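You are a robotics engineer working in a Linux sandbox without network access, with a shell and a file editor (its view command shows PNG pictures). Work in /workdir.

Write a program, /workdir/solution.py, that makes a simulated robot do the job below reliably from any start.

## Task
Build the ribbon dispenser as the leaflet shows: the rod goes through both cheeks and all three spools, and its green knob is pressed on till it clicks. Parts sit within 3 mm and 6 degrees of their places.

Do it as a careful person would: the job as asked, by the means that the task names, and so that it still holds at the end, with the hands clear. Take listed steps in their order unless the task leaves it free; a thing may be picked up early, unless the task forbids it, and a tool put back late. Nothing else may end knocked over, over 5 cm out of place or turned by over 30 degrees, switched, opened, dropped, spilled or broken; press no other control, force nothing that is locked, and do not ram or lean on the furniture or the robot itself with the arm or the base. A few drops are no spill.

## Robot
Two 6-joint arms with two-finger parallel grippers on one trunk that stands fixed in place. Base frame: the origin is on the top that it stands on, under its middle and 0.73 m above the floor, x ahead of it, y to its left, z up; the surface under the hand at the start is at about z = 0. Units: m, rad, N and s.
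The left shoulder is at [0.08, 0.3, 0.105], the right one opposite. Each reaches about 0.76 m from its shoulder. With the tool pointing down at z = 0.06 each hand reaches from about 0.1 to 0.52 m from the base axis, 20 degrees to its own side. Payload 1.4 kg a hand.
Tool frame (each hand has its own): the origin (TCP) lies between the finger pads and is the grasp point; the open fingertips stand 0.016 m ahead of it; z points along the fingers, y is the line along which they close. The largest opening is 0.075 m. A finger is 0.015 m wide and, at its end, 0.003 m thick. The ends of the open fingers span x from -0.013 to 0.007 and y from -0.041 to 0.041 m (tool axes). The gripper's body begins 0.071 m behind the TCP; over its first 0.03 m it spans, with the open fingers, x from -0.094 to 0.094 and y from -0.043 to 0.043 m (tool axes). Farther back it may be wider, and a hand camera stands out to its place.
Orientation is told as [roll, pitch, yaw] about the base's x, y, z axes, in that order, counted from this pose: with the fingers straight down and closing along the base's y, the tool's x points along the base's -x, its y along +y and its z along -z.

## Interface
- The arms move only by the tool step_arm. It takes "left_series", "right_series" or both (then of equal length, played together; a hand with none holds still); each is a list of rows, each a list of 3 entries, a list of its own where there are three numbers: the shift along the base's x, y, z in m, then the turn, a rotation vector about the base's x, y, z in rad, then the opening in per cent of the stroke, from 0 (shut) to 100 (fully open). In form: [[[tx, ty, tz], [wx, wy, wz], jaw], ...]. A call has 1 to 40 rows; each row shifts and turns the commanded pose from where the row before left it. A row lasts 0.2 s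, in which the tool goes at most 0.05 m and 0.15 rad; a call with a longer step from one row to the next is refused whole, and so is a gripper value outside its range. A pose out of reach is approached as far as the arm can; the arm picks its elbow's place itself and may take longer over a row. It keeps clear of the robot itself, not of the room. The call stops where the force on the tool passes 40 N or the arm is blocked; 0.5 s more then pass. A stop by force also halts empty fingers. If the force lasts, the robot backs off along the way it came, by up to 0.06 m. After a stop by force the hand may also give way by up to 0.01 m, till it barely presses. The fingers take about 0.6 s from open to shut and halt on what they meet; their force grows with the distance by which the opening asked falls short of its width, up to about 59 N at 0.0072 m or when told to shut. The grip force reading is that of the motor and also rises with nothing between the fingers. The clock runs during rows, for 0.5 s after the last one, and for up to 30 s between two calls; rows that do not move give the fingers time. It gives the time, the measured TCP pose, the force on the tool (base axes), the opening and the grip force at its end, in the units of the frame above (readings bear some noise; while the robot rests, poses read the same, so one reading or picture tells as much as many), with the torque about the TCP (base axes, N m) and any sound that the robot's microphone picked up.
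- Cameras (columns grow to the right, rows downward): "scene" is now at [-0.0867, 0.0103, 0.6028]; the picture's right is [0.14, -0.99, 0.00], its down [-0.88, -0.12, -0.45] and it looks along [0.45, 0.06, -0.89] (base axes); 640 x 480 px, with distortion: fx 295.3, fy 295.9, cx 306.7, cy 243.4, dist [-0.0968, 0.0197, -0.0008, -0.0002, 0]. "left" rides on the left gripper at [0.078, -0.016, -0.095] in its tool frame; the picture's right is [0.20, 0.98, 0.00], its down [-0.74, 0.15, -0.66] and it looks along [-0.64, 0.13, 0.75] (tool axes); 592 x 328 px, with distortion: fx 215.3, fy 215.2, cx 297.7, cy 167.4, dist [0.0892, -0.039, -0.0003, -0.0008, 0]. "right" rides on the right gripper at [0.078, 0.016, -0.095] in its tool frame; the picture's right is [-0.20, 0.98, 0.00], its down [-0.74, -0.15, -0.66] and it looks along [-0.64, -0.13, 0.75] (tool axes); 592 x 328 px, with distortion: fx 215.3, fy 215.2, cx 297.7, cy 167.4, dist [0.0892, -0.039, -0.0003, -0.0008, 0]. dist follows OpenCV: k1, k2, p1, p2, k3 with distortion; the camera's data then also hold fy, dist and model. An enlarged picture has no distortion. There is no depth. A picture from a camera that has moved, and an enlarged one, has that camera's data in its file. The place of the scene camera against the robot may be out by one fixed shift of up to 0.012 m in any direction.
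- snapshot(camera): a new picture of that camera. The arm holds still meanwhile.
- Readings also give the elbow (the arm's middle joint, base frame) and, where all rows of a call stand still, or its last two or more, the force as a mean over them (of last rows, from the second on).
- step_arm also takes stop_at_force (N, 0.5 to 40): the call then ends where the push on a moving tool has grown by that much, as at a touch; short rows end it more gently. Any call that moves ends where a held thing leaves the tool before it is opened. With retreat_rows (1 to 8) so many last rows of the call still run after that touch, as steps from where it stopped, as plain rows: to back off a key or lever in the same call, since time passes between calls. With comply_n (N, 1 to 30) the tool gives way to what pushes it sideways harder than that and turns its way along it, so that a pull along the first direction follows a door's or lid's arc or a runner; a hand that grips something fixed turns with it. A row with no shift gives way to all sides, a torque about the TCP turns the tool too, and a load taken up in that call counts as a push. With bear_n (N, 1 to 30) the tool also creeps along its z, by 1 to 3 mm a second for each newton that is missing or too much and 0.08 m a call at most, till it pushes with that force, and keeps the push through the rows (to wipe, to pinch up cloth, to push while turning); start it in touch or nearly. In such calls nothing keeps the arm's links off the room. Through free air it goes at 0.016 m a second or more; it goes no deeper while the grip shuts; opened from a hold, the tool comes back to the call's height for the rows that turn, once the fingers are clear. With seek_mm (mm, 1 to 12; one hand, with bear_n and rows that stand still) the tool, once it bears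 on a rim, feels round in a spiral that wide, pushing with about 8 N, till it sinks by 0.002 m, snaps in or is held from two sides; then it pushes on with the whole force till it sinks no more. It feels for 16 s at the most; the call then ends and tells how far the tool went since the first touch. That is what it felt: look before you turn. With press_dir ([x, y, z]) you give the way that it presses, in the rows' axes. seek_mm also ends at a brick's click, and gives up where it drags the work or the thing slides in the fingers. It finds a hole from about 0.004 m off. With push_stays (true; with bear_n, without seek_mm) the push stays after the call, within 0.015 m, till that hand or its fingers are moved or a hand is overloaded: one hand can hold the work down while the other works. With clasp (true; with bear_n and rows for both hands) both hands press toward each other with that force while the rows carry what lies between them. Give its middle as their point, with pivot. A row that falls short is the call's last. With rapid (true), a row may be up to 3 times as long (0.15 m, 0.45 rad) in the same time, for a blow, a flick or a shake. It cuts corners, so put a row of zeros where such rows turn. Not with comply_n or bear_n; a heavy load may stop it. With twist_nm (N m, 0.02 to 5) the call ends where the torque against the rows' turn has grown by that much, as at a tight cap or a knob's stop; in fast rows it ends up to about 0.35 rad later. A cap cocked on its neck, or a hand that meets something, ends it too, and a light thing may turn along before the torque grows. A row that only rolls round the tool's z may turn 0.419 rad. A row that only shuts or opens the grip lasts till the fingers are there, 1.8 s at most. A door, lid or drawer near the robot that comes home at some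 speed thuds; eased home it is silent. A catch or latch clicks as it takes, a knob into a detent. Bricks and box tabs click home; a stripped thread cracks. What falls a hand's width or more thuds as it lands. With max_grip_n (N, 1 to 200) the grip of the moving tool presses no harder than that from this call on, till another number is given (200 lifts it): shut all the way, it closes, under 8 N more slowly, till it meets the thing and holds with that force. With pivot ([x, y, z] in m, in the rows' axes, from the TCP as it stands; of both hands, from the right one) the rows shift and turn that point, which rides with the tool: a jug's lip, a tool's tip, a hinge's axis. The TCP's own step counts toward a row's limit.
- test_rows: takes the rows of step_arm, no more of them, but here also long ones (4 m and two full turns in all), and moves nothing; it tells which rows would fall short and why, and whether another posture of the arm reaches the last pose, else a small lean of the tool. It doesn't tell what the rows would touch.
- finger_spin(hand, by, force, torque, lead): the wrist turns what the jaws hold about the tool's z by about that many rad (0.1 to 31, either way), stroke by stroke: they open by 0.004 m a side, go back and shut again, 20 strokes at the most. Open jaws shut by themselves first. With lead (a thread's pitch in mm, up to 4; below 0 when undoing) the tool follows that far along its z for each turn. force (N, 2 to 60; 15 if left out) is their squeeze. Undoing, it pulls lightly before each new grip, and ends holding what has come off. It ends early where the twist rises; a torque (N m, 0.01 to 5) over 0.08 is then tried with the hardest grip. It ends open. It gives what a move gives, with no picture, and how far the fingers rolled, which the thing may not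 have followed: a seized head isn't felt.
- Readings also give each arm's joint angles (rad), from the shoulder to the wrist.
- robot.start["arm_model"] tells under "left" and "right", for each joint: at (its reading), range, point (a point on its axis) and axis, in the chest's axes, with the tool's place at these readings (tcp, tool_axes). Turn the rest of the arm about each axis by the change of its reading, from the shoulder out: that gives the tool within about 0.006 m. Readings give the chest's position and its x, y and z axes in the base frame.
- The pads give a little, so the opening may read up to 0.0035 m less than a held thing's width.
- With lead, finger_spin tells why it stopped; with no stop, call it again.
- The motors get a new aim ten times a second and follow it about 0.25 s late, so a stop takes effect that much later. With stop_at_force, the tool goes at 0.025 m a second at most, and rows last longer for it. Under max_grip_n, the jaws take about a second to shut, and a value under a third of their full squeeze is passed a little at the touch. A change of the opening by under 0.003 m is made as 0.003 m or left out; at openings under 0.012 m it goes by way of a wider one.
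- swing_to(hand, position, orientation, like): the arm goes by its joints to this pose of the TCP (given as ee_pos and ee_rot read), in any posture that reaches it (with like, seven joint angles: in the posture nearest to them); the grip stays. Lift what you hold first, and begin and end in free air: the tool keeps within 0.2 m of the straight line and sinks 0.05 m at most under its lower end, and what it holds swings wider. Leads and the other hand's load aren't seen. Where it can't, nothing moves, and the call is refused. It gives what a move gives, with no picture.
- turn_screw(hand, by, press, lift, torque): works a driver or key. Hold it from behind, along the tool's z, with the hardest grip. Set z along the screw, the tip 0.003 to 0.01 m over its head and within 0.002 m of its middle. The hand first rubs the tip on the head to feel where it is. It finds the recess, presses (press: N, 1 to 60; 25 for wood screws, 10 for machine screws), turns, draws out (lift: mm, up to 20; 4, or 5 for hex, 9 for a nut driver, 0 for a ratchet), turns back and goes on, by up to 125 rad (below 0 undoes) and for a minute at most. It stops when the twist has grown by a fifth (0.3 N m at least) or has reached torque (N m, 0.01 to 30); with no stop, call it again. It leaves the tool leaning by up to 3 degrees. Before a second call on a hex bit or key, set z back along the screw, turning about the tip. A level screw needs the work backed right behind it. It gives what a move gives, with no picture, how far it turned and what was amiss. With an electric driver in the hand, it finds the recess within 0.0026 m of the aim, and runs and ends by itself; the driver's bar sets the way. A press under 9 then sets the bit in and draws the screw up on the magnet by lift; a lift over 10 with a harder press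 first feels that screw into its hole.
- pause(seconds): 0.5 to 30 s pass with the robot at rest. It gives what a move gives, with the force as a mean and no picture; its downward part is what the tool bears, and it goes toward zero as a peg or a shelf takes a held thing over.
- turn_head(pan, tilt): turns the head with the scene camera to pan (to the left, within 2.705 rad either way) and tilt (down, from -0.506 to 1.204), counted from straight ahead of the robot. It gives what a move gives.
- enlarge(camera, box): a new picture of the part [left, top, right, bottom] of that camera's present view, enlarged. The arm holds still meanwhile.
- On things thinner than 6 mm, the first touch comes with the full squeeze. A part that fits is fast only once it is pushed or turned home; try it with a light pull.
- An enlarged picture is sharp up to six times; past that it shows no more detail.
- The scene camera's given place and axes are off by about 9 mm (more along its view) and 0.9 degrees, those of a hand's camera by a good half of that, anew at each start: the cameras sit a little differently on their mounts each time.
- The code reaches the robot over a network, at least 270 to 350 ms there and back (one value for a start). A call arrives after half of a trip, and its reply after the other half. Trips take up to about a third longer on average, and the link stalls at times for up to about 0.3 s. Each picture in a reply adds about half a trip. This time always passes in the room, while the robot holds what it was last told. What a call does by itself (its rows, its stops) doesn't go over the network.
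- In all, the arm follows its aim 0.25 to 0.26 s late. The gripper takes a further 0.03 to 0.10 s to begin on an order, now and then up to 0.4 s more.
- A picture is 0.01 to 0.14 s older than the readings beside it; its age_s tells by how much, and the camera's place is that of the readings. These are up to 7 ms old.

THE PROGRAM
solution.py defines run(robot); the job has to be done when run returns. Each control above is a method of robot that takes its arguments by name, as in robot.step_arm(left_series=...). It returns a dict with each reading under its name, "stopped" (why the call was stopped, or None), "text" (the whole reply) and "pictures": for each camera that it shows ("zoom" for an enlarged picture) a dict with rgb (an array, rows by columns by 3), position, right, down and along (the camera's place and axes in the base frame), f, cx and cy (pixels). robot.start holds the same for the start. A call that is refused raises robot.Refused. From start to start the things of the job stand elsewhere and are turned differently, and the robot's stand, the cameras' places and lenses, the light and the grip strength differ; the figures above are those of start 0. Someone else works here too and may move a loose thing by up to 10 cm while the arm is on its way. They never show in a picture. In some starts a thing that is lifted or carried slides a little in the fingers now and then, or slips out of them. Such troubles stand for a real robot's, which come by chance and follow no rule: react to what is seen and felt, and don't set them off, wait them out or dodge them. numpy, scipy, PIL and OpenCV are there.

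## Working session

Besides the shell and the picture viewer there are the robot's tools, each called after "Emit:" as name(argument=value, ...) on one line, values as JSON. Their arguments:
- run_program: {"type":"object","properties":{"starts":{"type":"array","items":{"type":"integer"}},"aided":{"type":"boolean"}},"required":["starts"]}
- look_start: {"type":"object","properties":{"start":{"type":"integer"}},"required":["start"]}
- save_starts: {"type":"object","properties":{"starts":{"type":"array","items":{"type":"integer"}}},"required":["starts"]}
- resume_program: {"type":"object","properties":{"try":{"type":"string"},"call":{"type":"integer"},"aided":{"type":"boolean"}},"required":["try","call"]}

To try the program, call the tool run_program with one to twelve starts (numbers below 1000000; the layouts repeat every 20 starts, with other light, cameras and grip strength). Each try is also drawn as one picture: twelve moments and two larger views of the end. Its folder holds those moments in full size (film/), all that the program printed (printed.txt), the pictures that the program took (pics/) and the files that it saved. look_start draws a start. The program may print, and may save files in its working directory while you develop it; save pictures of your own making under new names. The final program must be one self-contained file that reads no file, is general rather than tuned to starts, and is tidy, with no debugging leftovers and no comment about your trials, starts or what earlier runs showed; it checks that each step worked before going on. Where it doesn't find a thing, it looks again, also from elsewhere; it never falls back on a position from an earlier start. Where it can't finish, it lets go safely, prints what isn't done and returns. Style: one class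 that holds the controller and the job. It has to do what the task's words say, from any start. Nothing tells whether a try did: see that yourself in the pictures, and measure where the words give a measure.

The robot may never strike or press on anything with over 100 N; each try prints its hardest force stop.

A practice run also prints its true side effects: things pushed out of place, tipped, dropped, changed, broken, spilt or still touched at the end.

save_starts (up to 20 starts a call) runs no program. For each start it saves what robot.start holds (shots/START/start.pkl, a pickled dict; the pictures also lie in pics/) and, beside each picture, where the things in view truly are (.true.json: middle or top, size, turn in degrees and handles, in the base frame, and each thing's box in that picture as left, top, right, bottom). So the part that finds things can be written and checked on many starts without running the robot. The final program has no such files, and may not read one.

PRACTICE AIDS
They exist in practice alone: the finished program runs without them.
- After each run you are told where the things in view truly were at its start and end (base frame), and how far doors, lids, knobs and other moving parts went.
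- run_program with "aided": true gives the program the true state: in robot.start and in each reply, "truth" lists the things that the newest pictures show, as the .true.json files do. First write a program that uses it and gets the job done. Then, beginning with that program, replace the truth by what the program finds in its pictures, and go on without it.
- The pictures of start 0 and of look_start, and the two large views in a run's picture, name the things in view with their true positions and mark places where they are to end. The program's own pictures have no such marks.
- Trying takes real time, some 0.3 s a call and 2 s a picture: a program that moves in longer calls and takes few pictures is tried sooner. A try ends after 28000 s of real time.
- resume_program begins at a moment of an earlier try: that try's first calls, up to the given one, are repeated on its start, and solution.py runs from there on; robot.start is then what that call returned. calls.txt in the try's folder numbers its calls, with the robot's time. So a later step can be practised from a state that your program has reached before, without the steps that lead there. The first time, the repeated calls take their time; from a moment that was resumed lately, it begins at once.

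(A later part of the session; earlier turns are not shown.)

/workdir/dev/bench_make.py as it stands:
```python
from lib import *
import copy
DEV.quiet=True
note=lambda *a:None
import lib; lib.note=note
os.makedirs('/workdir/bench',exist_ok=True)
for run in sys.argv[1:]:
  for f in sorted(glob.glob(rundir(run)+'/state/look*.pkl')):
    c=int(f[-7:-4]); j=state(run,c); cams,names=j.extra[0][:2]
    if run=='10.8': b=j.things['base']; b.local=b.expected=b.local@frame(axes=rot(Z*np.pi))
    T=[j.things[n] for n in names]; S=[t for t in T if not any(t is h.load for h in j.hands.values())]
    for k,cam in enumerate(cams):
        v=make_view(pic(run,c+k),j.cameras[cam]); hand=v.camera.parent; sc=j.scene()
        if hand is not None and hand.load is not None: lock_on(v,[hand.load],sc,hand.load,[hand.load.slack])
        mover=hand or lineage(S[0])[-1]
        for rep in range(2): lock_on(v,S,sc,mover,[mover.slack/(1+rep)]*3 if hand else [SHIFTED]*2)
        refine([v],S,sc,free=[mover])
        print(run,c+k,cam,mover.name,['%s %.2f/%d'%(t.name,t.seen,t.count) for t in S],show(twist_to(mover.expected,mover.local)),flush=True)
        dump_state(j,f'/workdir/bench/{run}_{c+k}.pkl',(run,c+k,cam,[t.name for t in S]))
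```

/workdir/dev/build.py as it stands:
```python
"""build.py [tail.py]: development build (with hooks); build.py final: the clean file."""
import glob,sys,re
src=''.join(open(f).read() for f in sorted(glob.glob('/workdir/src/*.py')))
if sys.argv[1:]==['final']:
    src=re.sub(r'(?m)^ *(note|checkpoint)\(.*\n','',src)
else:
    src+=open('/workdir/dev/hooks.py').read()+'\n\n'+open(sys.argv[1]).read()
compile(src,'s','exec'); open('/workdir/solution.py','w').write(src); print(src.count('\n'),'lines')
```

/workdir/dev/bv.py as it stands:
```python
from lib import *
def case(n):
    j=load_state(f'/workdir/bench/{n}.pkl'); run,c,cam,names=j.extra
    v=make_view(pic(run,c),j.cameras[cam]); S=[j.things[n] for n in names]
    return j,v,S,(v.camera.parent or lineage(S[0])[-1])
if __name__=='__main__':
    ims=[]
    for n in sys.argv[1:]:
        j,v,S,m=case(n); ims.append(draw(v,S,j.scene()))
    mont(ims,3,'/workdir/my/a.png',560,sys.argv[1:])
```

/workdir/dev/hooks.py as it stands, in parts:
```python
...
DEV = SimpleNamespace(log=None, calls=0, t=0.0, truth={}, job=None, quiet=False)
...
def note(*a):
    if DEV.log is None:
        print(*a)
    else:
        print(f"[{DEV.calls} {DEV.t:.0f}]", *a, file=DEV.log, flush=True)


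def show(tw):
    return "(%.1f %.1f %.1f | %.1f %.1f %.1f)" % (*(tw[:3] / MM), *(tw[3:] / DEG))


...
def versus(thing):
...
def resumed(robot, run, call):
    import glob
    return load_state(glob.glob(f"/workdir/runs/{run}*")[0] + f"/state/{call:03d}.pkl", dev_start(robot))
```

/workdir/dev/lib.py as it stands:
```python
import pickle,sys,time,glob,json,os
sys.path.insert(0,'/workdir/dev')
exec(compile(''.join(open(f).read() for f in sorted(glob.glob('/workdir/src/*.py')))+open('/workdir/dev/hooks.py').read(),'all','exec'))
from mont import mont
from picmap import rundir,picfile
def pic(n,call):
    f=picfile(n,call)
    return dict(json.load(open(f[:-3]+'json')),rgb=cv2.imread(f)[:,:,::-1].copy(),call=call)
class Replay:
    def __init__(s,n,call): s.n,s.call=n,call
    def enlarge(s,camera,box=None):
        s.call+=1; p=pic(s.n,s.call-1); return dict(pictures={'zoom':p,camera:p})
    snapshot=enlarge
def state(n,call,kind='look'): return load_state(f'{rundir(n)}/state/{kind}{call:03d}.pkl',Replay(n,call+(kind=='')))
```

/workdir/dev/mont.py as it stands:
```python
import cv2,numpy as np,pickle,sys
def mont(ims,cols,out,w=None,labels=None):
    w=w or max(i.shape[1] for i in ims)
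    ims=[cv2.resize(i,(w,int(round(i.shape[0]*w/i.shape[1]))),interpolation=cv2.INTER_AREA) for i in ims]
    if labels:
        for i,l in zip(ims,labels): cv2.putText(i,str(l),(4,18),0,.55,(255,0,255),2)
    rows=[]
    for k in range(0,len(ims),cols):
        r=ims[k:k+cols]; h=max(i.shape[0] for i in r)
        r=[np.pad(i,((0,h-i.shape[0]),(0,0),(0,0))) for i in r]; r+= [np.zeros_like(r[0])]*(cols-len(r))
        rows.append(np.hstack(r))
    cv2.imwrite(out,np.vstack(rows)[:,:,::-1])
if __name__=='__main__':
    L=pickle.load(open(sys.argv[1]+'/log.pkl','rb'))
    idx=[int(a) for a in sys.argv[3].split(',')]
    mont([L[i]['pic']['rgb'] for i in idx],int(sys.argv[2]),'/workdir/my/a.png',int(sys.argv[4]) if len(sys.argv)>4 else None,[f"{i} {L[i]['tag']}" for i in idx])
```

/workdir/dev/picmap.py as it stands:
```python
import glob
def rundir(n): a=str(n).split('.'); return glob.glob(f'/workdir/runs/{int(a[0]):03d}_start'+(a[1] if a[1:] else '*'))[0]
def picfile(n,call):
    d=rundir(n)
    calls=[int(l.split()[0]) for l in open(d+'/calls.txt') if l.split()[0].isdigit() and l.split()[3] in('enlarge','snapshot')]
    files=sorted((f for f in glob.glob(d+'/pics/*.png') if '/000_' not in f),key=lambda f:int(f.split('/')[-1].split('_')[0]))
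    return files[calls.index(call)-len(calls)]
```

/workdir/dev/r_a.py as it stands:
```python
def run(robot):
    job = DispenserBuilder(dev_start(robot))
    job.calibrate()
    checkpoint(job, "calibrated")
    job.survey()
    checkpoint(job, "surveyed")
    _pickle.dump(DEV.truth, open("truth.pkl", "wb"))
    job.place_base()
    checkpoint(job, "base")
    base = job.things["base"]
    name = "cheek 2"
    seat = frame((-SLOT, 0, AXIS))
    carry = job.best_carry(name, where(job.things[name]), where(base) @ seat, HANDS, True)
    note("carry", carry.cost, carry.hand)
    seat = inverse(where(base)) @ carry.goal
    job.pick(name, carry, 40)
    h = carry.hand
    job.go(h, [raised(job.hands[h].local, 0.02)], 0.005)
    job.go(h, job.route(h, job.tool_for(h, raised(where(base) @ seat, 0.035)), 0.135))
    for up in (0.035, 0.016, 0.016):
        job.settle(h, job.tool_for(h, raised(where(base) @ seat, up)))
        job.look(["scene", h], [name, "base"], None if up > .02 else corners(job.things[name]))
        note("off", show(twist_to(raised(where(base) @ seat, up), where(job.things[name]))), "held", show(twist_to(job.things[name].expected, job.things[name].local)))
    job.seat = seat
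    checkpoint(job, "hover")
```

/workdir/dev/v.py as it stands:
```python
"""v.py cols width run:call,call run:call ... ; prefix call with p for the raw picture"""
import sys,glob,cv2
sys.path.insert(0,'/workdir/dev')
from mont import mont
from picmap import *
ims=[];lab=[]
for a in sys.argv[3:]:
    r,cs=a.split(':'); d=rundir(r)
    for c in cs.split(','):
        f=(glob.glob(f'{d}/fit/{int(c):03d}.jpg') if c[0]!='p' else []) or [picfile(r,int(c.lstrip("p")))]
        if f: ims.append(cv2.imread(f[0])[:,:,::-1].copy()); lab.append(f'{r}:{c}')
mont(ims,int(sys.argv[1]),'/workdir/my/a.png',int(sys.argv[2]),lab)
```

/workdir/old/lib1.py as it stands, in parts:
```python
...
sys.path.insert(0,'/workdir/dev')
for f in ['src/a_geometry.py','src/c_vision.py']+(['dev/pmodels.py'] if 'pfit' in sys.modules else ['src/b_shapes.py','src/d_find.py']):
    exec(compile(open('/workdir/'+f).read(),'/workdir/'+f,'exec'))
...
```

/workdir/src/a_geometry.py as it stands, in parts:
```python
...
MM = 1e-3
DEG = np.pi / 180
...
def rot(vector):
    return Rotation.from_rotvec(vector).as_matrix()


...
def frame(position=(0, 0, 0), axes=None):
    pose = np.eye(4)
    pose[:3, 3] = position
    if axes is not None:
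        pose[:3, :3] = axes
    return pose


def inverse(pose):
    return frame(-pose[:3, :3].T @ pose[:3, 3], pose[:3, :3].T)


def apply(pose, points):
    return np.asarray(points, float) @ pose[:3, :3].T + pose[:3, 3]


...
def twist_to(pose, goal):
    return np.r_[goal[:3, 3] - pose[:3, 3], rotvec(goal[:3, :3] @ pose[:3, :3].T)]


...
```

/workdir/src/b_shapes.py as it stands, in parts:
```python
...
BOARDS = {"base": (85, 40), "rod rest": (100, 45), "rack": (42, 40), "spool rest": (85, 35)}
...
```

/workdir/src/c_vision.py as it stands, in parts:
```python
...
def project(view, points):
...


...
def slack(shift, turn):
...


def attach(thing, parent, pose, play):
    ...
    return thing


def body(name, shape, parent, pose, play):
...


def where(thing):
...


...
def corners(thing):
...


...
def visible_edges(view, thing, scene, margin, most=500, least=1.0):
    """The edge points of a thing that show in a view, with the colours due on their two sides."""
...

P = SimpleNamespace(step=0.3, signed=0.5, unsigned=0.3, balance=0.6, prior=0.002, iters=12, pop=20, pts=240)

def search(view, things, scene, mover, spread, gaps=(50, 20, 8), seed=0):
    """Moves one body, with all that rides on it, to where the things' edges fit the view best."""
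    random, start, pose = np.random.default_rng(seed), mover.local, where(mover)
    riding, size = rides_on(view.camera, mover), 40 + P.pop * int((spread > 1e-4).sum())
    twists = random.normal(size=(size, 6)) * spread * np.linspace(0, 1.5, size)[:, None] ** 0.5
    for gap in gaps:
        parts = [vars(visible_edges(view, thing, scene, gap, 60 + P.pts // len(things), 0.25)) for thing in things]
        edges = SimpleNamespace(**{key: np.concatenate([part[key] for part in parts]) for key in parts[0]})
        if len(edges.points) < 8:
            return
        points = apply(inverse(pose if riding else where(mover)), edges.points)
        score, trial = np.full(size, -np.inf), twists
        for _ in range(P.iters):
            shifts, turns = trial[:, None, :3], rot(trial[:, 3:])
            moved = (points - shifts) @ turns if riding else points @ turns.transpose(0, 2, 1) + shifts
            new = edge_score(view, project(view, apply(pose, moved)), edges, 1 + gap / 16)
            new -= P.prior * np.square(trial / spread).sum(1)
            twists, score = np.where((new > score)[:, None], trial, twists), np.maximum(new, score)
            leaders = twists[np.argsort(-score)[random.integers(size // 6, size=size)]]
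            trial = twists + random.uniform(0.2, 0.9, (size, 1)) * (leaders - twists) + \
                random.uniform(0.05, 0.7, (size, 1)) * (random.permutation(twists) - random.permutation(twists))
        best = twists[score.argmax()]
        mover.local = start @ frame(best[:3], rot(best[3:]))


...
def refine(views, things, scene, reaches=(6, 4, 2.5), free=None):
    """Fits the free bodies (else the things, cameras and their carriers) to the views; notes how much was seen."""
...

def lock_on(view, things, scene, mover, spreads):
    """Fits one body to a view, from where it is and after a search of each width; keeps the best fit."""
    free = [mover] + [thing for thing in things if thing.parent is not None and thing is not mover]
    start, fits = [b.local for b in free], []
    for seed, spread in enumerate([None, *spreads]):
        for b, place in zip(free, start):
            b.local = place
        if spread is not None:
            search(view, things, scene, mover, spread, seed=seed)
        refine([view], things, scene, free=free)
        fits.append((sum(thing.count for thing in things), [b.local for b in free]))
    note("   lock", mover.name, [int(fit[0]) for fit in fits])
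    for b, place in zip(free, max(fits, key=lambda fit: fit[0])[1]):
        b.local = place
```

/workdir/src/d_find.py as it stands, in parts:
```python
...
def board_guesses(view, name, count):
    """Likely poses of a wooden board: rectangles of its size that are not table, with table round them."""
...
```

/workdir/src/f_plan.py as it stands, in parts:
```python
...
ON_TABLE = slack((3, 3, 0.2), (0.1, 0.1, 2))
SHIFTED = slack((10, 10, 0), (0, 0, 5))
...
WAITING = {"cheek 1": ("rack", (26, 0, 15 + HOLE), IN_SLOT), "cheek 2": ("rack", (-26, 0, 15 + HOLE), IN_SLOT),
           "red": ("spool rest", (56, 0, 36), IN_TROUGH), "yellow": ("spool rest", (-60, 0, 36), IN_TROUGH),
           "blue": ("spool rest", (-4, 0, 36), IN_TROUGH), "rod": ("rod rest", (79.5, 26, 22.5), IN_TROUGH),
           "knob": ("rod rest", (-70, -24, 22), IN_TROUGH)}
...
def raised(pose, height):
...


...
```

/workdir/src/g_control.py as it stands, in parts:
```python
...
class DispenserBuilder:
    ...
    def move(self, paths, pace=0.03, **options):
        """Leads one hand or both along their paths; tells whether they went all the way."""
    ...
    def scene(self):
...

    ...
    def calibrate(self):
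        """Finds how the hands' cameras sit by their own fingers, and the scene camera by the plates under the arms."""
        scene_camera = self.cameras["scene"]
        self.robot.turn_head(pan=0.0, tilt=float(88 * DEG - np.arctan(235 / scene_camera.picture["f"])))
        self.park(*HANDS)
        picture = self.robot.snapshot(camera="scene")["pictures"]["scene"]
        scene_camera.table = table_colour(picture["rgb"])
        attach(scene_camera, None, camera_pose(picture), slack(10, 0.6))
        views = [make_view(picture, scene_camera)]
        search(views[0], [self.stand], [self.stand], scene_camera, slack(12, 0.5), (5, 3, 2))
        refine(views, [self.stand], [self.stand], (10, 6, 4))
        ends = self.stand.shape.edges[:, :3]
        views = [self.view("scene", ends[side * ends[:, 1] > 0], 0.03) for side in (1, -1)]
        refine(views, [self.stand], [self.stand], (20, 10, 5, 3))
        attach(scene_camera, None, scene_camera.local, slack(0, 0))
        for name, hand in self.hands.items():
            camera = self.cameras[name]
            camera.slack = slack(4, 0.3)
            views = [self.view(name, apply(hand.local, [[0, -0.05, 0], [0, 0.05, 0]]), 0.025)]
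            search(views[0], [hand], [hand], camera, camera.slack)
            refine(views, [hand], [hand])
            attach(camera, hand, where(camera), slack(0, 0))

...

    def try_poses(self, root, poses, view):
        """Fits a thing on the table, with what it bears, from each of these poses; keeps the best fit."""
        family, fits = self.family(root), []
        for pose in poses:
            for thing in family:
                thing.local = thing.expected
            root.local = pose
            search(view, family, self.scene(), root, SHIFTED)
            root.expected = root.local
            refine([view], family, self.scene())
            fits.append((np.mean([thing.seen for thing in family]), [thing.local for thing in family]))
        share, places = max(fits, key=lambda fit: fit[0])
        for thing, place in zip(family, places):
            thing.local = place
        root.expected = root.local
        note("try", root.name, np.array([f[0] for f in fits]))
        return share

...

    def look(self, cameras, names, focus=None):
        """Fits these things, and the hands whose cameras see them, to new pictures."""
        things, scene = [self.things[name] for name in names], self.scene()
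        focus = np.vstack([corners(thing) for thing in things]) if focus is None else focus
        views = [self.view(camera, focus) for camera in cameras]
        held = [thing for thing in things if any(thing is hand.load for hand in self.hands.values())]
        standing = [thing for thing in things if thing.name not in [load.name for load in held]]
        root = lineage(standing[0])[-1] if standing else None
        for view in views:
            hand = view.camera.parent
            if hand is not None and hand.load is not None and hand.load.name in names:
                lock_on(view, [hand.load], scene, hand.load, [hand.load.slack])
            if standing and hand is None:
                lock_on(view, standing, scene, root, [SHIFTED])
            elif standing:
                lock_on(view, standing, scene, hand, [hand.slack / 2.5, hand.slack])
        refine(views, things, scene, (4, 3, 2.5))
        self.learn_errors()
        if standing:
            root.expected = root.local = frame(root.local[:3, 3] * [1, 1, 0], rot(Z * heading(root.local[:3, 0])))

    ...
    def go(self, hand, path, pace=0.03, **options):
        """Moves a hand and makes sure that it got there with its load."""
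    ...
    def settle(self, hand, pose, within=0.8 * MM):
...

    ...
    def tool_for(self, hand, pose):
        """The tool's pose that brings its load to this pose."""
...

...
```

View /workdir/my/a.png

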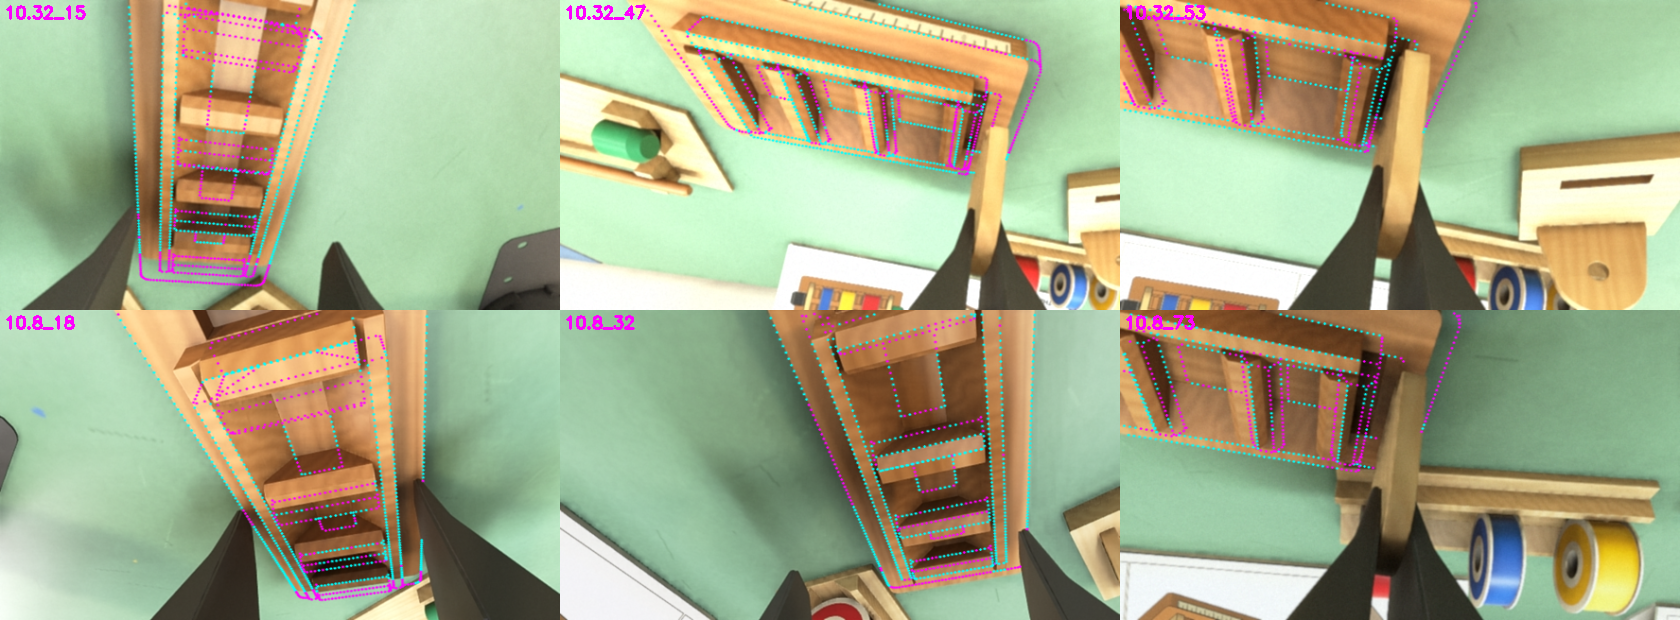

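```bash
cd /workdir && python3 - <<'EOF'
s=open('src/c_vision.py').read()
s=s.replace('''        points = apply(inverse(pose if riding else where(mover)), edges.points)
''','''        before, after = (pose, where(mover)) if riding else (where(mover), pose)
        points = apply(inverse(before), edges.points)
''').replace("project(view, apply(pose, moved))","project(view, apply(after, moved))")
open('src/c_vision.py','w').write(s)
EOF
export OMP_NUM_THREADS=1; (python3 dev/bench_make.py 10.13 10.32 > /tmp/b1 2>&1 & python3 dev/bench_make.py 10.8 > /tmp/b2 2>&1; wait); cat /tmp/b1 /tmp/b2 | grep -v scene
cat > dev/bench.py <<'EOF'
from bv import *
import lib
DEV.quiet=True; lib.note=lambda *a:None
cases=[os.path.basename(f)[:-4] for f in sorted(glob.glob('/workdir/bench/*.pkl'))]
cases=[(n,)+case(n) for n in cases]; cases=[c for c in cases if c[2].camera.parent is not None and c[3][0].seen>.7]
def test(gaps=(50,20,8),reps=4,**k):
    old=dict(vars(P)); vars(P).update(k); ok=[]; t0=time.time(); rng=np.random.default_rng(1)
    for n,j,v,S,m in cases:
        true=m.local.copy(); pts=visible_edges(v,S[0],j.scene(),3).points; p0=project(v,pts); r=0
        for i in range(reps):
            tw=rng.normal(size=6)*slack(7,2.5); m.local=m.expected=true@frame(tw[:3],rot(tw[3:]))
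            search(v,S,j.scene(),m,m.slack,gaps,i); refine([v],S,j.scene(),free=[m])
            r+=np.abs(project(v,pts)-p0).mean()<1
        m.local=true; ok.append(int(r))
    print(gaps,k,'%.2f'%(sum(ok)/reps/len(ok)),''.join(map(str,ok)),'%.2fs'%((time.time()-t0)/reps/len(ok)),flush=True); vars(P).update(old)
for a in sys.argv[1:]: eval('test(%s)'%a)
EOF
python3 dev/bench.py "" "signed=0" "signed=1" "unsigned=0" "unsigned=.6" & python3 dev/bench.py "(80,40,20,8)" "(30,12,5)" "iters=20" "balance=.8" "prior=.0005"; wait
```

```text
10.13 15 right right hand ['base 0.98/489'] (0.4 -2.1 -2.8 | -1.4 -2.5 2.6)
10.13 18 right right hand ['base 0.93/466'] (-0.3 -0.3 0.1 | -0.2 -0.1 0.2)
10.32 15 left left hand ['base 0.97/486'] (3.7 16.1 -5.4 | 4.0 2.9 -3.2)
10.32 18 left left hand ['base 0.93/465'] (3.4 6.8 -5.9 | 3.6 0.4 -0.8)
10.32 32 left left hand ['rack 0.77/192', 'cheek 1 0.84/112', 'cheek 2 0.83/132'] (0.2 -2.7 -5.7 | -0.5 0.0 0.2)
10.32 35 left left hand ['rack 0.90/238', 'cheek 1 0.91/112', 'cheek 2 0.84/138'] (2.0 -0.7 -1.3 | -0.5 0.0 -0.4)
10.32 47 left left hand ['base 0.93/466'] (0.3 7.4 1.9 | 0.2 0.2 -0.6)
10.32 53 left left hand ['base 0.89/445'] (1.1 6.7 -0.9 | -0.1 -0.9 0.3)
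10.32 59 left left hand ['base 0.86/431'] (0.4 5.2 -1.8 | -0.3 -0.5 -0.4)
10.8 15 right right hand ['base 0.98/491'] (3.6 -8.1 -3.0 | -3.0 0.7 -0.3)
10.8 18 right right hand ['base 0.95/476'] (8.5 -4.6 -0.2 | 1.3 2.8 -0.8)
10.8 32 right right hand ['base 0.93/465'] (12.3 -6.9 1.7 | 0.6 -0.6 0.1)
10.8 35 right right hand ['base 0.59/293'] (7.3 2.1 -0.5 | -0.4 0.8 -0.3)
10.8 48 left left hand ['rack 0.80/194', 'cheek 1 0.80/113', 'cheek 2 0.87/101'] (-6.6 -5.8 1.0 | -0.2 -1.3 -0.8)
10.8 51 left left hand ['rack 0.85/181', 'cheek 1 0.88/110', 'cheek 2 0.84/140'] (-0.1 0.0 0.9 | -0.3 0.0 -0.3)
10.8 63 left left hand ['base 0.88/441'] (0.2 3.5 0.3 | -0.4 1.5 -0.2)
10.8 69 left left hand ['base 0.93/463'] (0.5 1.9 1.2 | 0.0 0.6 0.3)
10.8 73 left left hand ['base 0.92/457'] (-0.8 11.1 0.0 | 0.1 0.1 -0.1)
(50, 20, 8) {} 0.71 41423422044234432 0.44s
(80, 40, 20, 8) {} 0.57 31313431043334300 0.59s
(50, 20, 8) {'signed': 0} 0.47 20124421030344200 0.44s
(30, 12, 5) {} 0.90 42434444344344442 0.45s
(50, 20, 8) {'signed': 1} 0.68 40432442144134420 0.44s
(50, 20, 8) {'iters': 20} 0.59 40413422042134321 0.70s
(50, 20, 8) {'unsigned': 0} 0.74 41434432143434420 0.45s
(50, 20, 8) {'balance': 0.8} 0.68 30413432144344420 0.44s
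(50, 20, 8) {'unsigned': 0.6} 0.71 30423423142344432 0.45s
(50, 20, 8) {'prior': 0.0005} 0.65 30433422143324420 0.44s
```

```bash
cd /workdir && export OMP_NUM_THREADS=1; sed -i 's/def test(gaps=(50,20,8),reps=4/def test(gaps=(24,12,5),reps=6/' dev/bench.py; python3 dev/bench.py "" "signed=1" "unsigned=0" "(16,8,4)" "(30,20,12,8,5),iters=7" "(24,16,10,6),iters=9" & python3 dev/bench.py "(12,7,4)" "iters=8,pop=35" "balance=.8" "balance=.3" "prior=.006" "pts=100,pop=40"; wait
```

```text
(12, 7, 4) {} 0.95 66656665666666663 0.48s
(24, 12, 5) {} 0.87 54636664566666662 0.48s
(24, 12, 5) {'iters': 8, 'pop': 35} 0.93 56646666666666662 0.41s
(24, 12, 5) {'signed': 1} 0.89 64616665666666663 0.47s
(24, 12, 5) {'balance': 0.8} 0.86 55626663566666662 0.46s
(24, 12, 5) {'unsigned': 0} 0.85 63636664655666661 0.45s
(24, 12, 5) {'balance': 0.3} 0.89 65636664666666661 0.45s
(16, 8, 4) {} 0.92 66626665666666663 0.46s
(24, 12, 5) {'prior': 0.006} 0.86 55616664566666662 0.44s
(30, 20, 12, 8, 5) {'iters': 7} 0.86 54616664566666663 0.45s
(24, 12, 5) {'pts': 100, 'pop': 40} 0.88 56626665665666661 0.32s
(24, 16, 10, 6) {'iters': 9} 0.90 54646665666666662 0.45s
```

```bash
cd /workdir && export OMP_NUM_THREADS=1; sed -i 's/def test(gaps=(24,12,5),reps=6/def test(gaps=(12,7,4),reps=9/' dev/bench.py; python3 dev/bench.py "" "signed=1" "signed=1,unsigned=.6" "(8,5,3)" "(16,10,7,5,3),iters=6" "(12,8,5,3),iters=8,pop=30" & python3 dev/bench.py "iters=8,pop=35" "balance=.8" "balance=.3" "prior=.005" "step=.15" "(14,8,5,4),iters=7,pop=35,signed=.8"; wait
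```

```text
(12, 7, 4) {'iters': 8, 'pop': 35} 0.97 99989999999999995 0.38s
(12, 7, 4) {} 0.95 99989998999999993 0.42s
(12, 7, 4) {'balance': 0.8} 0.93 89889998999998994 0.42s
(12, 7, 4) {'signed': 1} 0.94 99989999999998992 0.42s
(12, 7, 4) {'balance': 0.3} 0.92 99969998999999991 0.43s
(12, 7, 4) {'signed': 1, 'unsigned': 0.6} 0.94 89999998999999992 0.43s
(12, 7, 4) {'prior': 0.005} 0.93 89889998999898995 0.44s
(8, 5, 3) {} 0.95 99889999999998995 0.44s
(12, 7, 4) {'step': 0.15} 0.93 89999997999998993 0.43s
(16, 10, 7, 5, 3) {'iters': 6} 0.95 99879998998999996 0.39s
(14, 8, 5, 4) {'iters': 7, 'pop': 35, 'signed': 0.8} 0.95 99999999999999992 0.46s
(12, 8, 5, 3) {'iters': 8, 'pop': 30} 0.95 99989998999999993 0.47s
```

```bash
cd /workdir && python3 - <<'EOF'
s=open('src/c_vision.py').read()
s=s.replace('''
P = SimpleNamespace(step=0.3, signed=0.5, unsigned=0.3, balance=0.6, prior=0.002, iters=12, pop=20, pts=240)
''','\n')
for k,v in dict(step='0.3',signed='0.5',unsigned='0.3',balance='0.6',prior='0.002',iters='8',pop='35',pts='240').items(): s=s.replace('P.'+k,v)
s=s.replace('gaps=(50, 20, 8)','gaps=(12, 7, 4)')
a=s.index('def lock_on')
s=s[:a]+'''def lock_on(view, things, scene, mover, spreads):
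    """Fits one body to a view from where it is, and after searches till two fits agree; keeps the best fit."""
    free = [mover] + [thing for thing in things if thing.parent is not None and thing is not mover]
    start, fits = [b.local for b in free], []
    for seed, spread in enumerate([None, *spreads]):
        for b, place in zip(free, start):
            b.local = place
        if spread is not None:
            search(view, things, scene, mover, spread, seed=seed)
        refine([view], things, scene, free=free)
        fits.append((sum(thing.count for thing in things), max(thing.seen for thing in things), [b.local for b in free]))
        fits.sort(key=lambda fit: -fit[0])
        if seed and fits[1][0] > 0.95 * fits[0][0] and fits[0][1] > 0.72:
            break
    note("   lock", mover.name, [int(fit[0]) for fit in fits])
    for b, place in zip(free, fits[0][2]):
        b.local = place
'''
open('src/c_vision.py','w').write(s)
s=open('src/g_control.py').read()
s=s.replace("[hand.slack / 2.5, hand.slack])","[hand.slack / 2, hand.slack] * 3)").replace("root, [SHIFTED])","root, [SHIFTED] * 2)")
s=s.replace('''        views = [self.view("scene", ends[side * ends[:, 1] > 0], 0.03) for side in (1, -1)]
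        refine(views, [self.stand], [self.stand], (20, 10, 5, 3))
        attach(scene_camera, None, scene_camera.local, slack(0, 0))
''','''        self.stand.views = [self.view("scene", ends[side * ends[:, 1] > 0], 0.03) for side in (1, -1)]
        refine(self.stand.views, [self.stand], [self.stand], (20, 10, 5, 3))
''')
a=s.index('    def try_poses'); b=s.index('    def look(')
s=s[:a]+'''    def fit_board(self, board, guess, turns, view):
        """Fits a board, with what it bears, from a guess turned in each way; tells how much the best fit shows."""
        family, fits = self.family(board), []
        for turn in [*turns, turns[0]]:
            for thing in family:
                thing.local = thing.expected
            board.local = guess @ frame(axes=rot(Z * turn * DEG))
            search(view, family, self.scene(), board, SHIFTED)
            board.expected = board.local
            refine([view], family, self.scene(), free=family)
            fits.append((np.mean([thing.seen for thing in family]), [thing.local for thing in family]))
            if fits[-1][0] == max(fit[0] for fit in fits):
                guess = board.local @ frame(axes=rot(-Z * turn * DEG))
        share, places = max(fits, key=lambda fit: fit[0])
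        for thing, place in zip(family, places):
            thing.local = place
        board.expected = board.local
        note("try", board.name, np.array([f[0] for f in fits]), versus(board))
        return share

    def find_board(self, name, overview):
        """Looks for a board on the whole table; gives the enlarged view in which it was found."""
        board = self.things[name]
        others = [where(self.things[other])[:3, 3] for other in BOARDS if other in self.things and other != name]
        for guess in board_guesses(overview, name, 5):
            if any(np.linalg.norm(guess[:3, 3] - other) < 0.05 for other in others):
                continue
            board.local = guess
            view = self.view("scene", np.vstack([corners(thing) for thing in self.family(board)]), 0.025)
            if self.fit_board(board, guess, (0, 90 if name == "rack" else 180), view) > 0.45:
                return view
        raise RuntimeError(f"the {name} is not in sight")

    def survey(self):
        """Finds the base and the holders with their parts, then fixes the scene camera's place by all of them."""
        overview, views = self.view("scene"), list(self.stand.views)
        for name in BOARDS:
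            board = self.things[name] = body(name, self.shapes[name], None, frame(), ON_TABLE)
            for part, (holder, place, play) in WAITING.items():
                if holder == name:
                    self.things[part] = body(part, self.shapes[part], board, frame(np.array(place) * MM), play)
            views.append(self.find_board(name, overview))
        refine(views, [self.stand, *self.things.values()], self.scene(), (5, 4, 3, 2.5))
        for thing in [self.cameras["scene"], *(self.things[name] for name in BOARDS)]:
            thing.expected = thing.local
        self.cameras["scene"].slack = slack(0, 0)

'''+s[b:]
open('src/g_control.py','w').write(s)
EOF
python3 dev/build.py dev/r_a.py
```

```text
1302 lines
```

Emit:
run_program(starts=[32,8], aided=true)

```text
start 32: the program ran to its end; ended at 93 s after 60 calls; force stops 0; side effects: rb cheek0 is still touched; picture: runs/011_start32/film.png
truly, at the start (base frame, m): dispenser base middle [0.254, 0.055, 0.018], turned 64.0 degrees; red ribbon spool middle [0.395, 0.176, 0.036], turned 86.0 degrees; yellow ribbon spool middle [0.404, 0.291, 0.036], turned 86.0 degrees; blue ribbon spool middle [0.4, 0.236, 0.036], turned 86.0 degrees; dispenser cheek middle [0.261, 0.217, 0.037], turned 26.0 degrees; dispenser cheek middle [0.308, 0.239, 0.037], turned 26.0 degrees; dispenser rod middle [0.318, -0.201, 0.023], turned -97.0 degrees; end knob middle [0.284, -0.12, 0.022], turned 86.0 degrees; spool rest middle [0.399, 0.232, 0.009], turned -94.0 degrees; letter l type block middle [0.386, 0.414, 0.012], turned -84.0 degrees; slotted rack middle [0.285, 0.228, 0.008], turned -64.0 degrees; lock wedge middle [0.296, 0.424, 0.011], turned -86.0 degrees; rod rest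 middle [0.294, -0.193, 0.012], turned -101.0 degrees; letter a type block middle [0.373, 0.486, 0.012], turned -80.0 degrees; letter t type block middle [0.293, 0.495, 0.012], turned -105.0 degrees; dispenser leaflet middle [0.588, 0.099, 0.133], turned -99.0 degrees
truly, at the end (base frame, m): dispenser base middle [0.221, 0.02, 0.018], turned -90.0 degrees; red ribbon spool middle [0.395, 0.176, 0.036], turned 86.0 degrees; yellow ribbon spool middle [0.404, 0.291, 0.036], turned 86.0 degrees; blue ribbon spool middle [0.4, 0.236, 0.036], turned 86.0 degrees; dispenser cheek middle [0.221, 0.085, 0.054], turned 90.0 degrees; dispenser cheek middle [0.308, 0.239, 0.037], turned 26.0 degrees; dispenser rod middle [0.318, -0.201, 0.023], turned -97.0 degrees; end knob middle [0.284, -0.12, 0.022], turned 86.0 degrees; slotted rack middle [0.285, 0.228, 0.008], turned -64.0 degrees; spool rest middle [0.399, 0.232, 0.009], turned -94.0 degrees; rod rest middle [0.294, -0.193, 0.012], turned -101.0 degrees; lock wedge middle [0.296, 0.424, 0.011], turned -86.0 degrees; dispenser leaflet middle [0.588, 0.099, 0.133], turned -99.0 degrees; letter l type block middle [0.386, 0.414, 0.012], turned -84.0 degrees; letter t type block middle [0.293, 0.495, 0.012], turned -105.0 degrees; letter a type block middle [0.373, 0.486, 0.012], turned -80.0 degrees

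start 8: the program ran to its end; ended at 90 s after 52 calls; force stops 0; side effects: rb cheek0 is still touched; picture: runs/011_start8/film.png
truly, at the start (base frame, m): dispenser base middle [0.192, -0.125, 0.018], turned -30.0 degrees; red ribbon spool middle [0.342, 0.111, 0.036], turned 98.0 degrees; yellow ribbon spool middle [0.325, 0.226, 0.036], turned 98.0 degrees; blue ribbon spool middle [0.333, 0.17, 0.036], turned 98.0 degrees; dispenser cheek middle [0.121, 0.074, 0.037], turned 23.0 degrees; dispenser cheek middle [0.169, 0.094, 0.037], turned 23.0 degrees; dispenser rod middle [0.4, -0.203, 0.023], turned -74.0 degrees; end knob middle [0.337, -0.143, 0.022], turned 109.0 degrees; letter l type block middle [0.289, 0.281, 0.012], turned -73.0 degrees; rod rest middle [0.375, -0.206, 0.012], turned -78.0 degrees; letter a type block middle [0.262, 0.349, 0.012], turned -69.0 degrees; spool rest middle [0.334, 0.166, 0.009], turned -82.0 degrees; letter u type block middle [0.302, 0.453, 0.012], turned -155.0 degrees; lock wedge middle [0.199, 0.272, 0.011], turned -75.0 degrees; letter t type block middle [0.182, 0.341, 0.012], turned -94.0 degrees; letter h type block middle [0.299, 0.543, 0.012], turned -91.0 degrees
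truly, at the end (base frame, m): dispenser base middle [0.249, 0.021, 0.018], turned -90.0 degrees; red ribbon spool middle [0.342, 0.111, 0.036], turned 98.0 degrees; yellow ribbon spool middle [0.325, 0.226, 0.036], turned 98.0 degrees; blue ribbon spool middle [0.333, 0.17, 0.036], turned 98.0 degrees; dispenser cheek middle [0.248, 0.087, 0.041], turned 90.0 degrees; dispenser cheek middle [0.171, 0.094, 0.037], turned 21.0 degrees; dispenser rod middle [0.4, -0.203, 0.023], turned -74.0 degrees; end knob middle [0.337, -0.143, 0.022], turned 109.0 degrees; slotted rack middle [0.147, 0.084, 0.008], turned -69.0 degrees; spool rest middle [0.334, 0.166, 0.009], turned -82.0 degrees; lock wedge middle [0.199, 0.272, 0.011], turned -75.0 degrees; letter l type block middle [0.289, 0.281, 0.012], turned -73.0 degrees; letter t type block middle [0.182, 0.341, 0.012], turned -94.0 degrees; letter a type block middle [0.262, 0.349, 0.012], turned -69.0 degrees; rod rest middle [0.375, -0.206, 0.012], turned -78.0 degrees; dispenser leaflet middle [0.544, -0.009, 0.133], turned -85.0 degrees
```

```bash
cd /workdir && grep -v "miss\|lock" runs/011_start32/log.txt | sed -n '6,11p' | cut -c1-900;  sed -n '/^\[29/,$p' runs/011_start8/log.txt | cut -c1-200
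```

```text
[7 4] CHECKPOINT calibrated
[9 4] try base [0.73 0.69 0.74] err(-0.3 -0.7 -0.4 y-0.1)
[10 4] try rod rest [0.3  0.79 0.31] err(0.9 -1.4 0.1 y-0.1)
[11 4] try rack [0.77 0.33 0.75] err(0.3 1.5 -0.4 y89.8)
[12 4] try spool rest [0.39 0.72 0.4 ] err(4.1 1.4 0.1 y-0.4)
[12 4]   fit ['scene4', 'scene5', 'scene9', 'scene10', 'scene11', 'scene12'] stand:0.55/127  base:0.97/640 err(-1.4 -0.3 -0.4 y0.1) rod rest:1.00/415 err(-0.6 -0.7 0.1 y0.0) rod:0.84/246 err(0.4 -0.7 -1.1 y-4.6) knob:0.73/79 err(-0.9 -0.7 -0.1 y-8.0) rack:0.93/379 err(-1.7 -0.2 -0.4 y89.8) cheek 1:0.88/327 err(-1.4 0.2 0.2 y-0.1) cheek 2:0.85/171 err(-1.3 -0.4 0.1 y-0.1) spool rest:0.47/468 err(0.0 -0.0 0.1 y-0.3) red:0.85/390 err(-0.8 -0.2 -0.1 y-0.4) yellow:0.84/344 err(-1.2 0.4 0.0 y-0.4) blue:0.89/360 err(-1.3 -0.4 -0.1 y-0.4)
[29 60]   step 3  l [124.3  83.6  93.3] F[ 0.   2.1 -1.2] g30.4/0 
[30 62]   step 5  l [125.5  83.4  59.4] F[-0.1  0.7  0.1] g30.4/0 
[31 62]    lock left hand [429, 429]
[31 62]   fit ['left31'] rack:0.87/227 err(-0.4 0.2 -0.5 y-89.9) cheek 1:0.91/113 err(-0.2 0.7 -0.1 y0.4) cheek 2:0.84/140 err(0.1 0.2 0.1 y0.2)
[31 62]    hand left (0.1 -0.2 -0.6 | -0.2 -0.5 -0.0) error (-5.1 -6.0 0.5 | -0.3 -1.8 -0.8) [1.276, -0.298, 2.337, 0.768, 1.6, 0.119]
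[31 62]    miss (-1.2 0.1 -0.5 | 0.3 -0.0 0.1)
[32 64]   step 1 {'max_grip_n': 40} l [125.   84.   56.6] F[-0.3  0.7 -0.2] g7.8/48 
[33 66]   step 4  l [125.9  85.8  74.7] F[-0.9 -1.2 -0.5] g7.8/48 
[34 70]   step 16  l [247.4  93.5  99.7] F[-0.4 -1.2  0.5] g7.8/48 
[34 70]    miss (-0.2 1.1 -5.1 | -0.0 0.5 0.3)
[35 71]   step 1  l [248.1  96.1  93.5] F[ 0.6 -3.   0.4] g7.8/48 
[35 71]    miss (-1.1 -1.6 1.2 | -0.2 0.0 -0.2)
[36 72]   step 1  l [247.3  95.4  93.2] F[-1.6  0.9 -0.4] g7.8/48 
[36 72]    miss (-0.2 -0.9 1.5 | -0.2 0.0 -0.3)
[37 74]   step 1  l [246.7  95.   93.3] F[-0.8  2.2 -1.3] g7.8/47 
[37 74]    miss (0.4 -0.5 1.4 | -0.3 0.0 -0.0)
[38 74]   step 1  l [247.8  93.8  94.6] F[ 0.3 -2.   0.2] g7.8/48 
[40 74]    lock base [488, 488]
[40 74]    lock cheek 2 [75, 6]
[40 74]    lock left hand [460, 459, 281]
[40 74]   fit ['scene39', 'left40'] cheek 2:0.81,0.55/155 err(-1.1 0.4 1.5 y0.6) base:0.98,0.92/949 err(-1.1 -0.1 -0.5 y0.4)
[40 74]    hand left (-0.1 3.6 1.5 | -0.7 1.8 -0.3) error (-4.0 -4.1 1.8 | -0.3 -0.2 -1.3) [0.853, -0.051, 1.979, 1.005, 1.803, 0.853]
[40 74] off (-0.4 2.7 2.4 | -1.2 0.3 -0.9) held (0.1 -0.0 -1.3 | 0.6 -1.5 0.3)
[40 74]    miss (0.4 -2.9 -21.4 | 1.2 -0.3 0.9)
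[41 79]   step 3  l [248.1  90.   75.2] F[-0.2  1.3  0.1] g7.3/31 
[41 79]    miss (0.1 1.0 -2.0 | 0.3 -0.3 0.2)
[42 80]   step 1  l [248.1  90.   75.1] F[ 0.8 -0.3  2.8] g7.3/31 
[42 80]    miss (0.1 1.0 -1.9 | 0.1 -0.1 0.3)
[43 81]   step 1  l [248.2  90.   75.1] F[0.2 0.3 4.1] g7.3/31 
[43 81]    miss (0.0 1.0 -1.9 | 0.1 0.1 0.1)
[44 82]   step 1  l [248.6  90.7  74.9] F[ 0.2 -0.7  4. ] g7.3/31 
[46 82]    lock base [482, 481]
[46 82]    lock cheek 2 [91, 52]
[46 82]    lock left hand [464, 463]
[46 82]   fit ['scene45', 'left46'] cheek 2:0.78,0.80/141 err(-0.6 -1.0 14.5 y1.0) base:0.96,0.94/945 err(-1.2 -0.3 -0.5 y0.5)
[46 82]    hand left (-0.2 -0.3 0.3 | 0.2 -0.1 0.2) error (-4.2 -4.5 2.1 | -0.1 -0.2 -1.1) [0.869, -0.019, 2.028, 0.939, 1.826, 0.883]
[46 82] off (0.5 -0.7 -1.6 | -0.1 2.6 0.5) held (1.1 -0.3 2.2 | 0.5 1.2 0.1)
[46 82]    miss (-1.1 0.7 1.5 | 0.1 -2.6 -0.5)
[47 85]   step 1  l [247.2  90.2  75.3] F[ 1.3 -1.1  3.4] g7.4/32 
[47 85]    miss (0.3 1.2 1.0 | 0.1 -0.2 -0.1)
[48 86]   step 1  l [247.5  90.7  75.3] F[ 0.4 -1.6  4.8] g7.3/31 
[48 86]    miss (0.0 0.7 1.0 | 0.2 -0.1 -0.2)
[49 87]   step 1  l [247.5  90.9  75.6] F[ 1.  -0.7  3.7] g7.3/31 
[49 87]    miss (0.0 0.5 0.7 | 0.3 -0.0 -0.3)
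[50 88]   step 1  l [247.3  90.7  75.6] F[ 0.4 -1.   2.2] g7.3/31 
[52 88]    lock base [471, 471]
[52 88]    lock cheek 2 [83, 43]
[52 88]    lock left hand [461, 459]
[52 88]   fit ['scene51', 'left52'] cheek 2:0.89,0.73/140 err(-1.7 -0.8 13.9 y0.6) base:0.95,0.93/939 err(-1.2 -0.3 -0.5 y0.5)
[52 88]    hand left (-0.2 0.3 -0.3 | 0.0 0.1 0.2) error (-4.4 -4.2 1.8 | -0.1 -0.2 -0.9) [0.894, -0.051, 2.061, 0.909, 1.862, 0.894]
[52 88] off (-1.1 -0.5 -1.2 | -0.4 -0.5 0.1) held (1.8 -0.3 2.1 | 0.6 0.7 0.2)
[52 88] CHECKPOINT hover
```

```bash
cd /workdir && python3 dev/v.py 3 560 11.8:39,45,51,40,46,52
```

```text
(no output)
```

View /workdir/my/a.png

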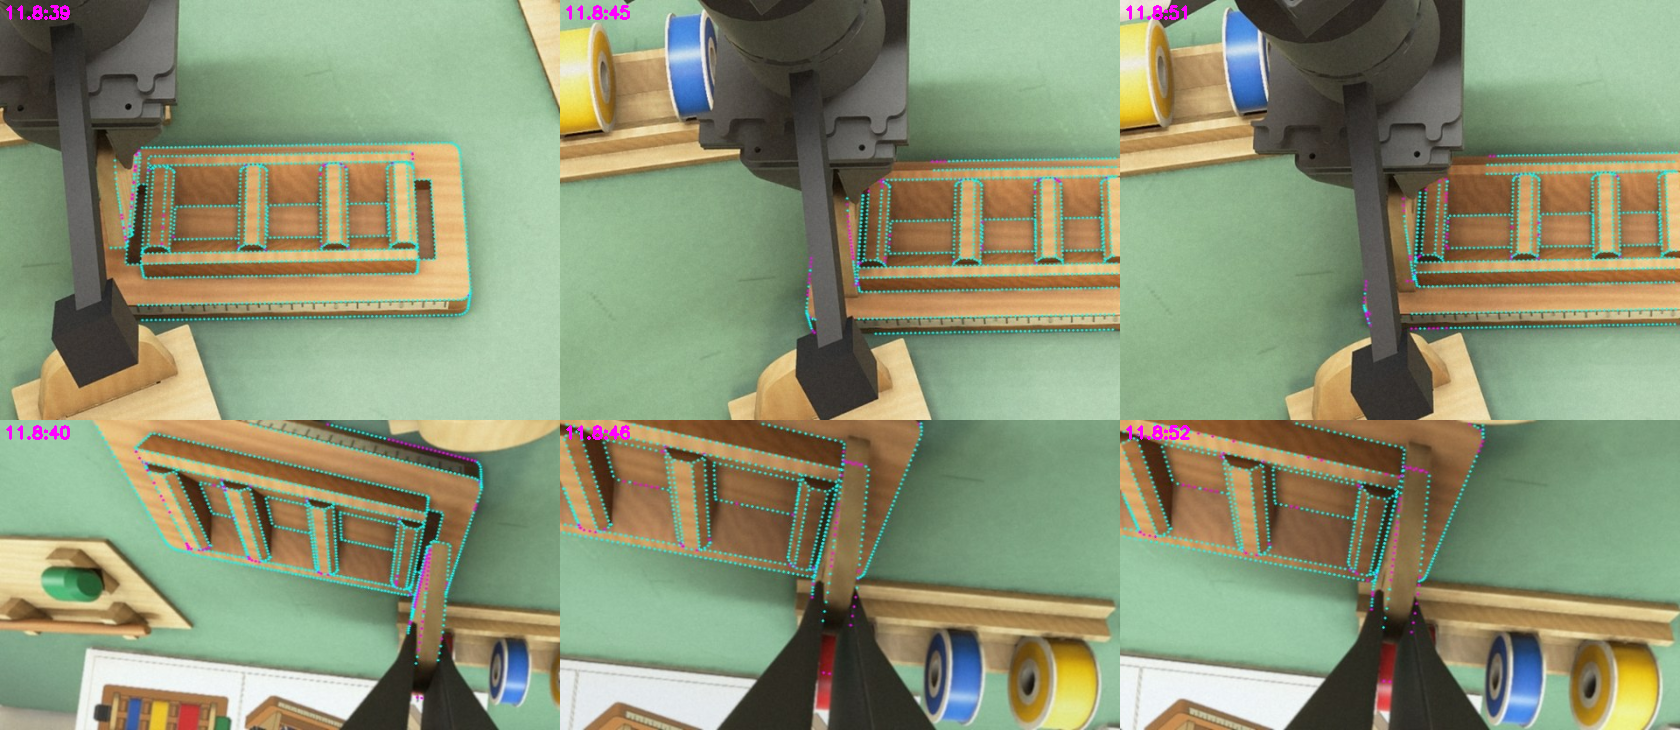

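```bash
cd /workdir && tail -4 runs/011_start32/log.txt | cut -c1-200; cat > dev/r_b.py <<'EOF'
def run(robot):
    job = resumed(robot, "011_start32", 60)
    h = "left"; base = job.things["base"]; name = "cheek 2"
    goal = where(base) @ job.seat
    for off in [(0, 0, 0), (-1.5, 1.5, 0), (-1, -2, 1.5)]:
        g = goal @ frame(np.array([off[0] * job.seat[0, 0], off[1], 0]) * MM, rot(Z * off[2] * DEG))
        job.settle(h, job.tool_for(h, raised(g, 0.014)))
        job.go(h, [job.tool_for(h, raised(g, 0.0105))], 0.003)
        note("before", show(twist_to(goal, where(job.things[name]))))
        job.move({h: []}, bear_n=10, seek_mm=4, press_dir=[0, 0, -1])
        note("after", show(twist_to(goal, where(job.things[name]))))
        job.look(["scene", h], [name, "base"])
        goal = where(base) @ job.seat
        job.go(h, [raised(job.hands[h].local, goal[2, 3] + 0.016 - where(job.things[name])[2, 3])], 0.004)
EOF
python3 dev/build.py dev/r_b.py
```

```text
[60 92]   fit ['scene59', 'left60'] cheek 2:0.90,0.90/139 err(-1.9 0.4 -0.4 y0.1) base:0.93,0.91/921 err(-1.6 0.2 -0.5 y0.1)
[60 92]    hand left (-0.6 -0.3 -0.7 | 0.1 -0.0 -0.1) error (7.1 20.2 -9.0 | 6.1 1.8 -3.0) [1.042, -0.131, 2.1, 0.911, 1.855, 1.073]
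[60 92] off (-0.3 -0.8 -2.5 | 0.5 0.3 0.0) held (0.1 -0.0 0.9 | -0.0 0.0 -0.1)
[60 92] CHECKPOINT hover
1291 lines
```

Emit:
resume_program(try="011_start32", call=60, aided=true)

```text
start 32: the program ran to its end; ended at 164 s after 27 calls; force stops 0; side effects: rb cheek0 is still touched; picture: runs/012_start32/film.png
truly, at the start (base frame, m): dispenser base middle [0.254, 0.055, 0.018], turned 64.0 degrees; red ribbon spool middle [0.395, 0.176, 0.036], turned 86.0 degrees; yellow ribbon spool middle [0.404, 0.291, 0.036], turned 86.0 degrees; blue ribbon spool middle [0.4, 0.236, 0.036], turned 86.0 degrees; dispenser cheek middle [0.261, 0.217, 0.037], turned 26.0 degrees; dispenser cheek middle [0.308, 0.239, 0.037], turned 26.0 degrees; dispenser rod middle [0.318, -0.201, 0.023], turned -97.0 degrees; end knob middle [0.284, -0.12, 0.022], turned 86.0 degrees; spool rest middle [0.399, 0.232, 0.009], turned -94.0 degrees; letter l type block middle [0.386, 0.414, 0.012], turned -84.0 degrees; slotted rack middle [0.285, 0.228, 0.008], turned -64.0 degrees; lock wedge middle [0.296, 0.424, 0.011], turned -86.0 degrees; rod rest middle [0.294, -0.193, 0.012], turned -101.0 degrees; letter a type block middle [0.373, 0.486, 0.012], turned -80.0 degrees; letter t type block middle [0.293, 0.495, 0.012], turned -105.0 degrees; dispenser leaflet middle [0.588, 0.099, 0.133], turned -99.0 degrees
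truly, at the end (base frame, m): dispenser base middle [0.222, 0.018, 0.018], turned -90.0 degrees; red ribbon spool middle [0.395, 0.176, 0.036], turned 86.0 degrees; yellow ribbon spool middle [0.404, 0.291, 0.036], turned 86.0 degrees; blue ribbon spool middle [0.4, 0.236, 0.036], turned 86.0 degrees; dispenser cheek middle [0.221, 0.084, 0.051], turned 90.0 degrees; dispenser cheek middle [0.308, 0.239, 0.037], turned 26.0 degrees; dispenser rod middle [0.318, -0.201, 0.023], turned -97.0 degrees; end knob middle [0.284, -0.12, 0.022], turned 86.0 degrees; slotted rack middle [0.285, 0.228, 0.008], turned -64.0 degrees; spool rest middle [0.399, 0.232, 0.009], turned -94.0 degrees; rod rest middle [0.294, -0.193, 0.012], turned -101.0 degrees; lock wedge middle [0.296, 0.424, 0.011], turned -86.0 degrees; dispenser leaflet middle [0.588, 0.099, 0.133], turned -99.0 degrees; letter l type block middle [0.386, 0.414, 0.012], turned -84.0 degrees; letter t type block middle [0.293, 0.495, 0.012], turned -105.0 degrees; letter a type block middle [0.373, 0.486, 0.012], turned -80.0 degrees
```

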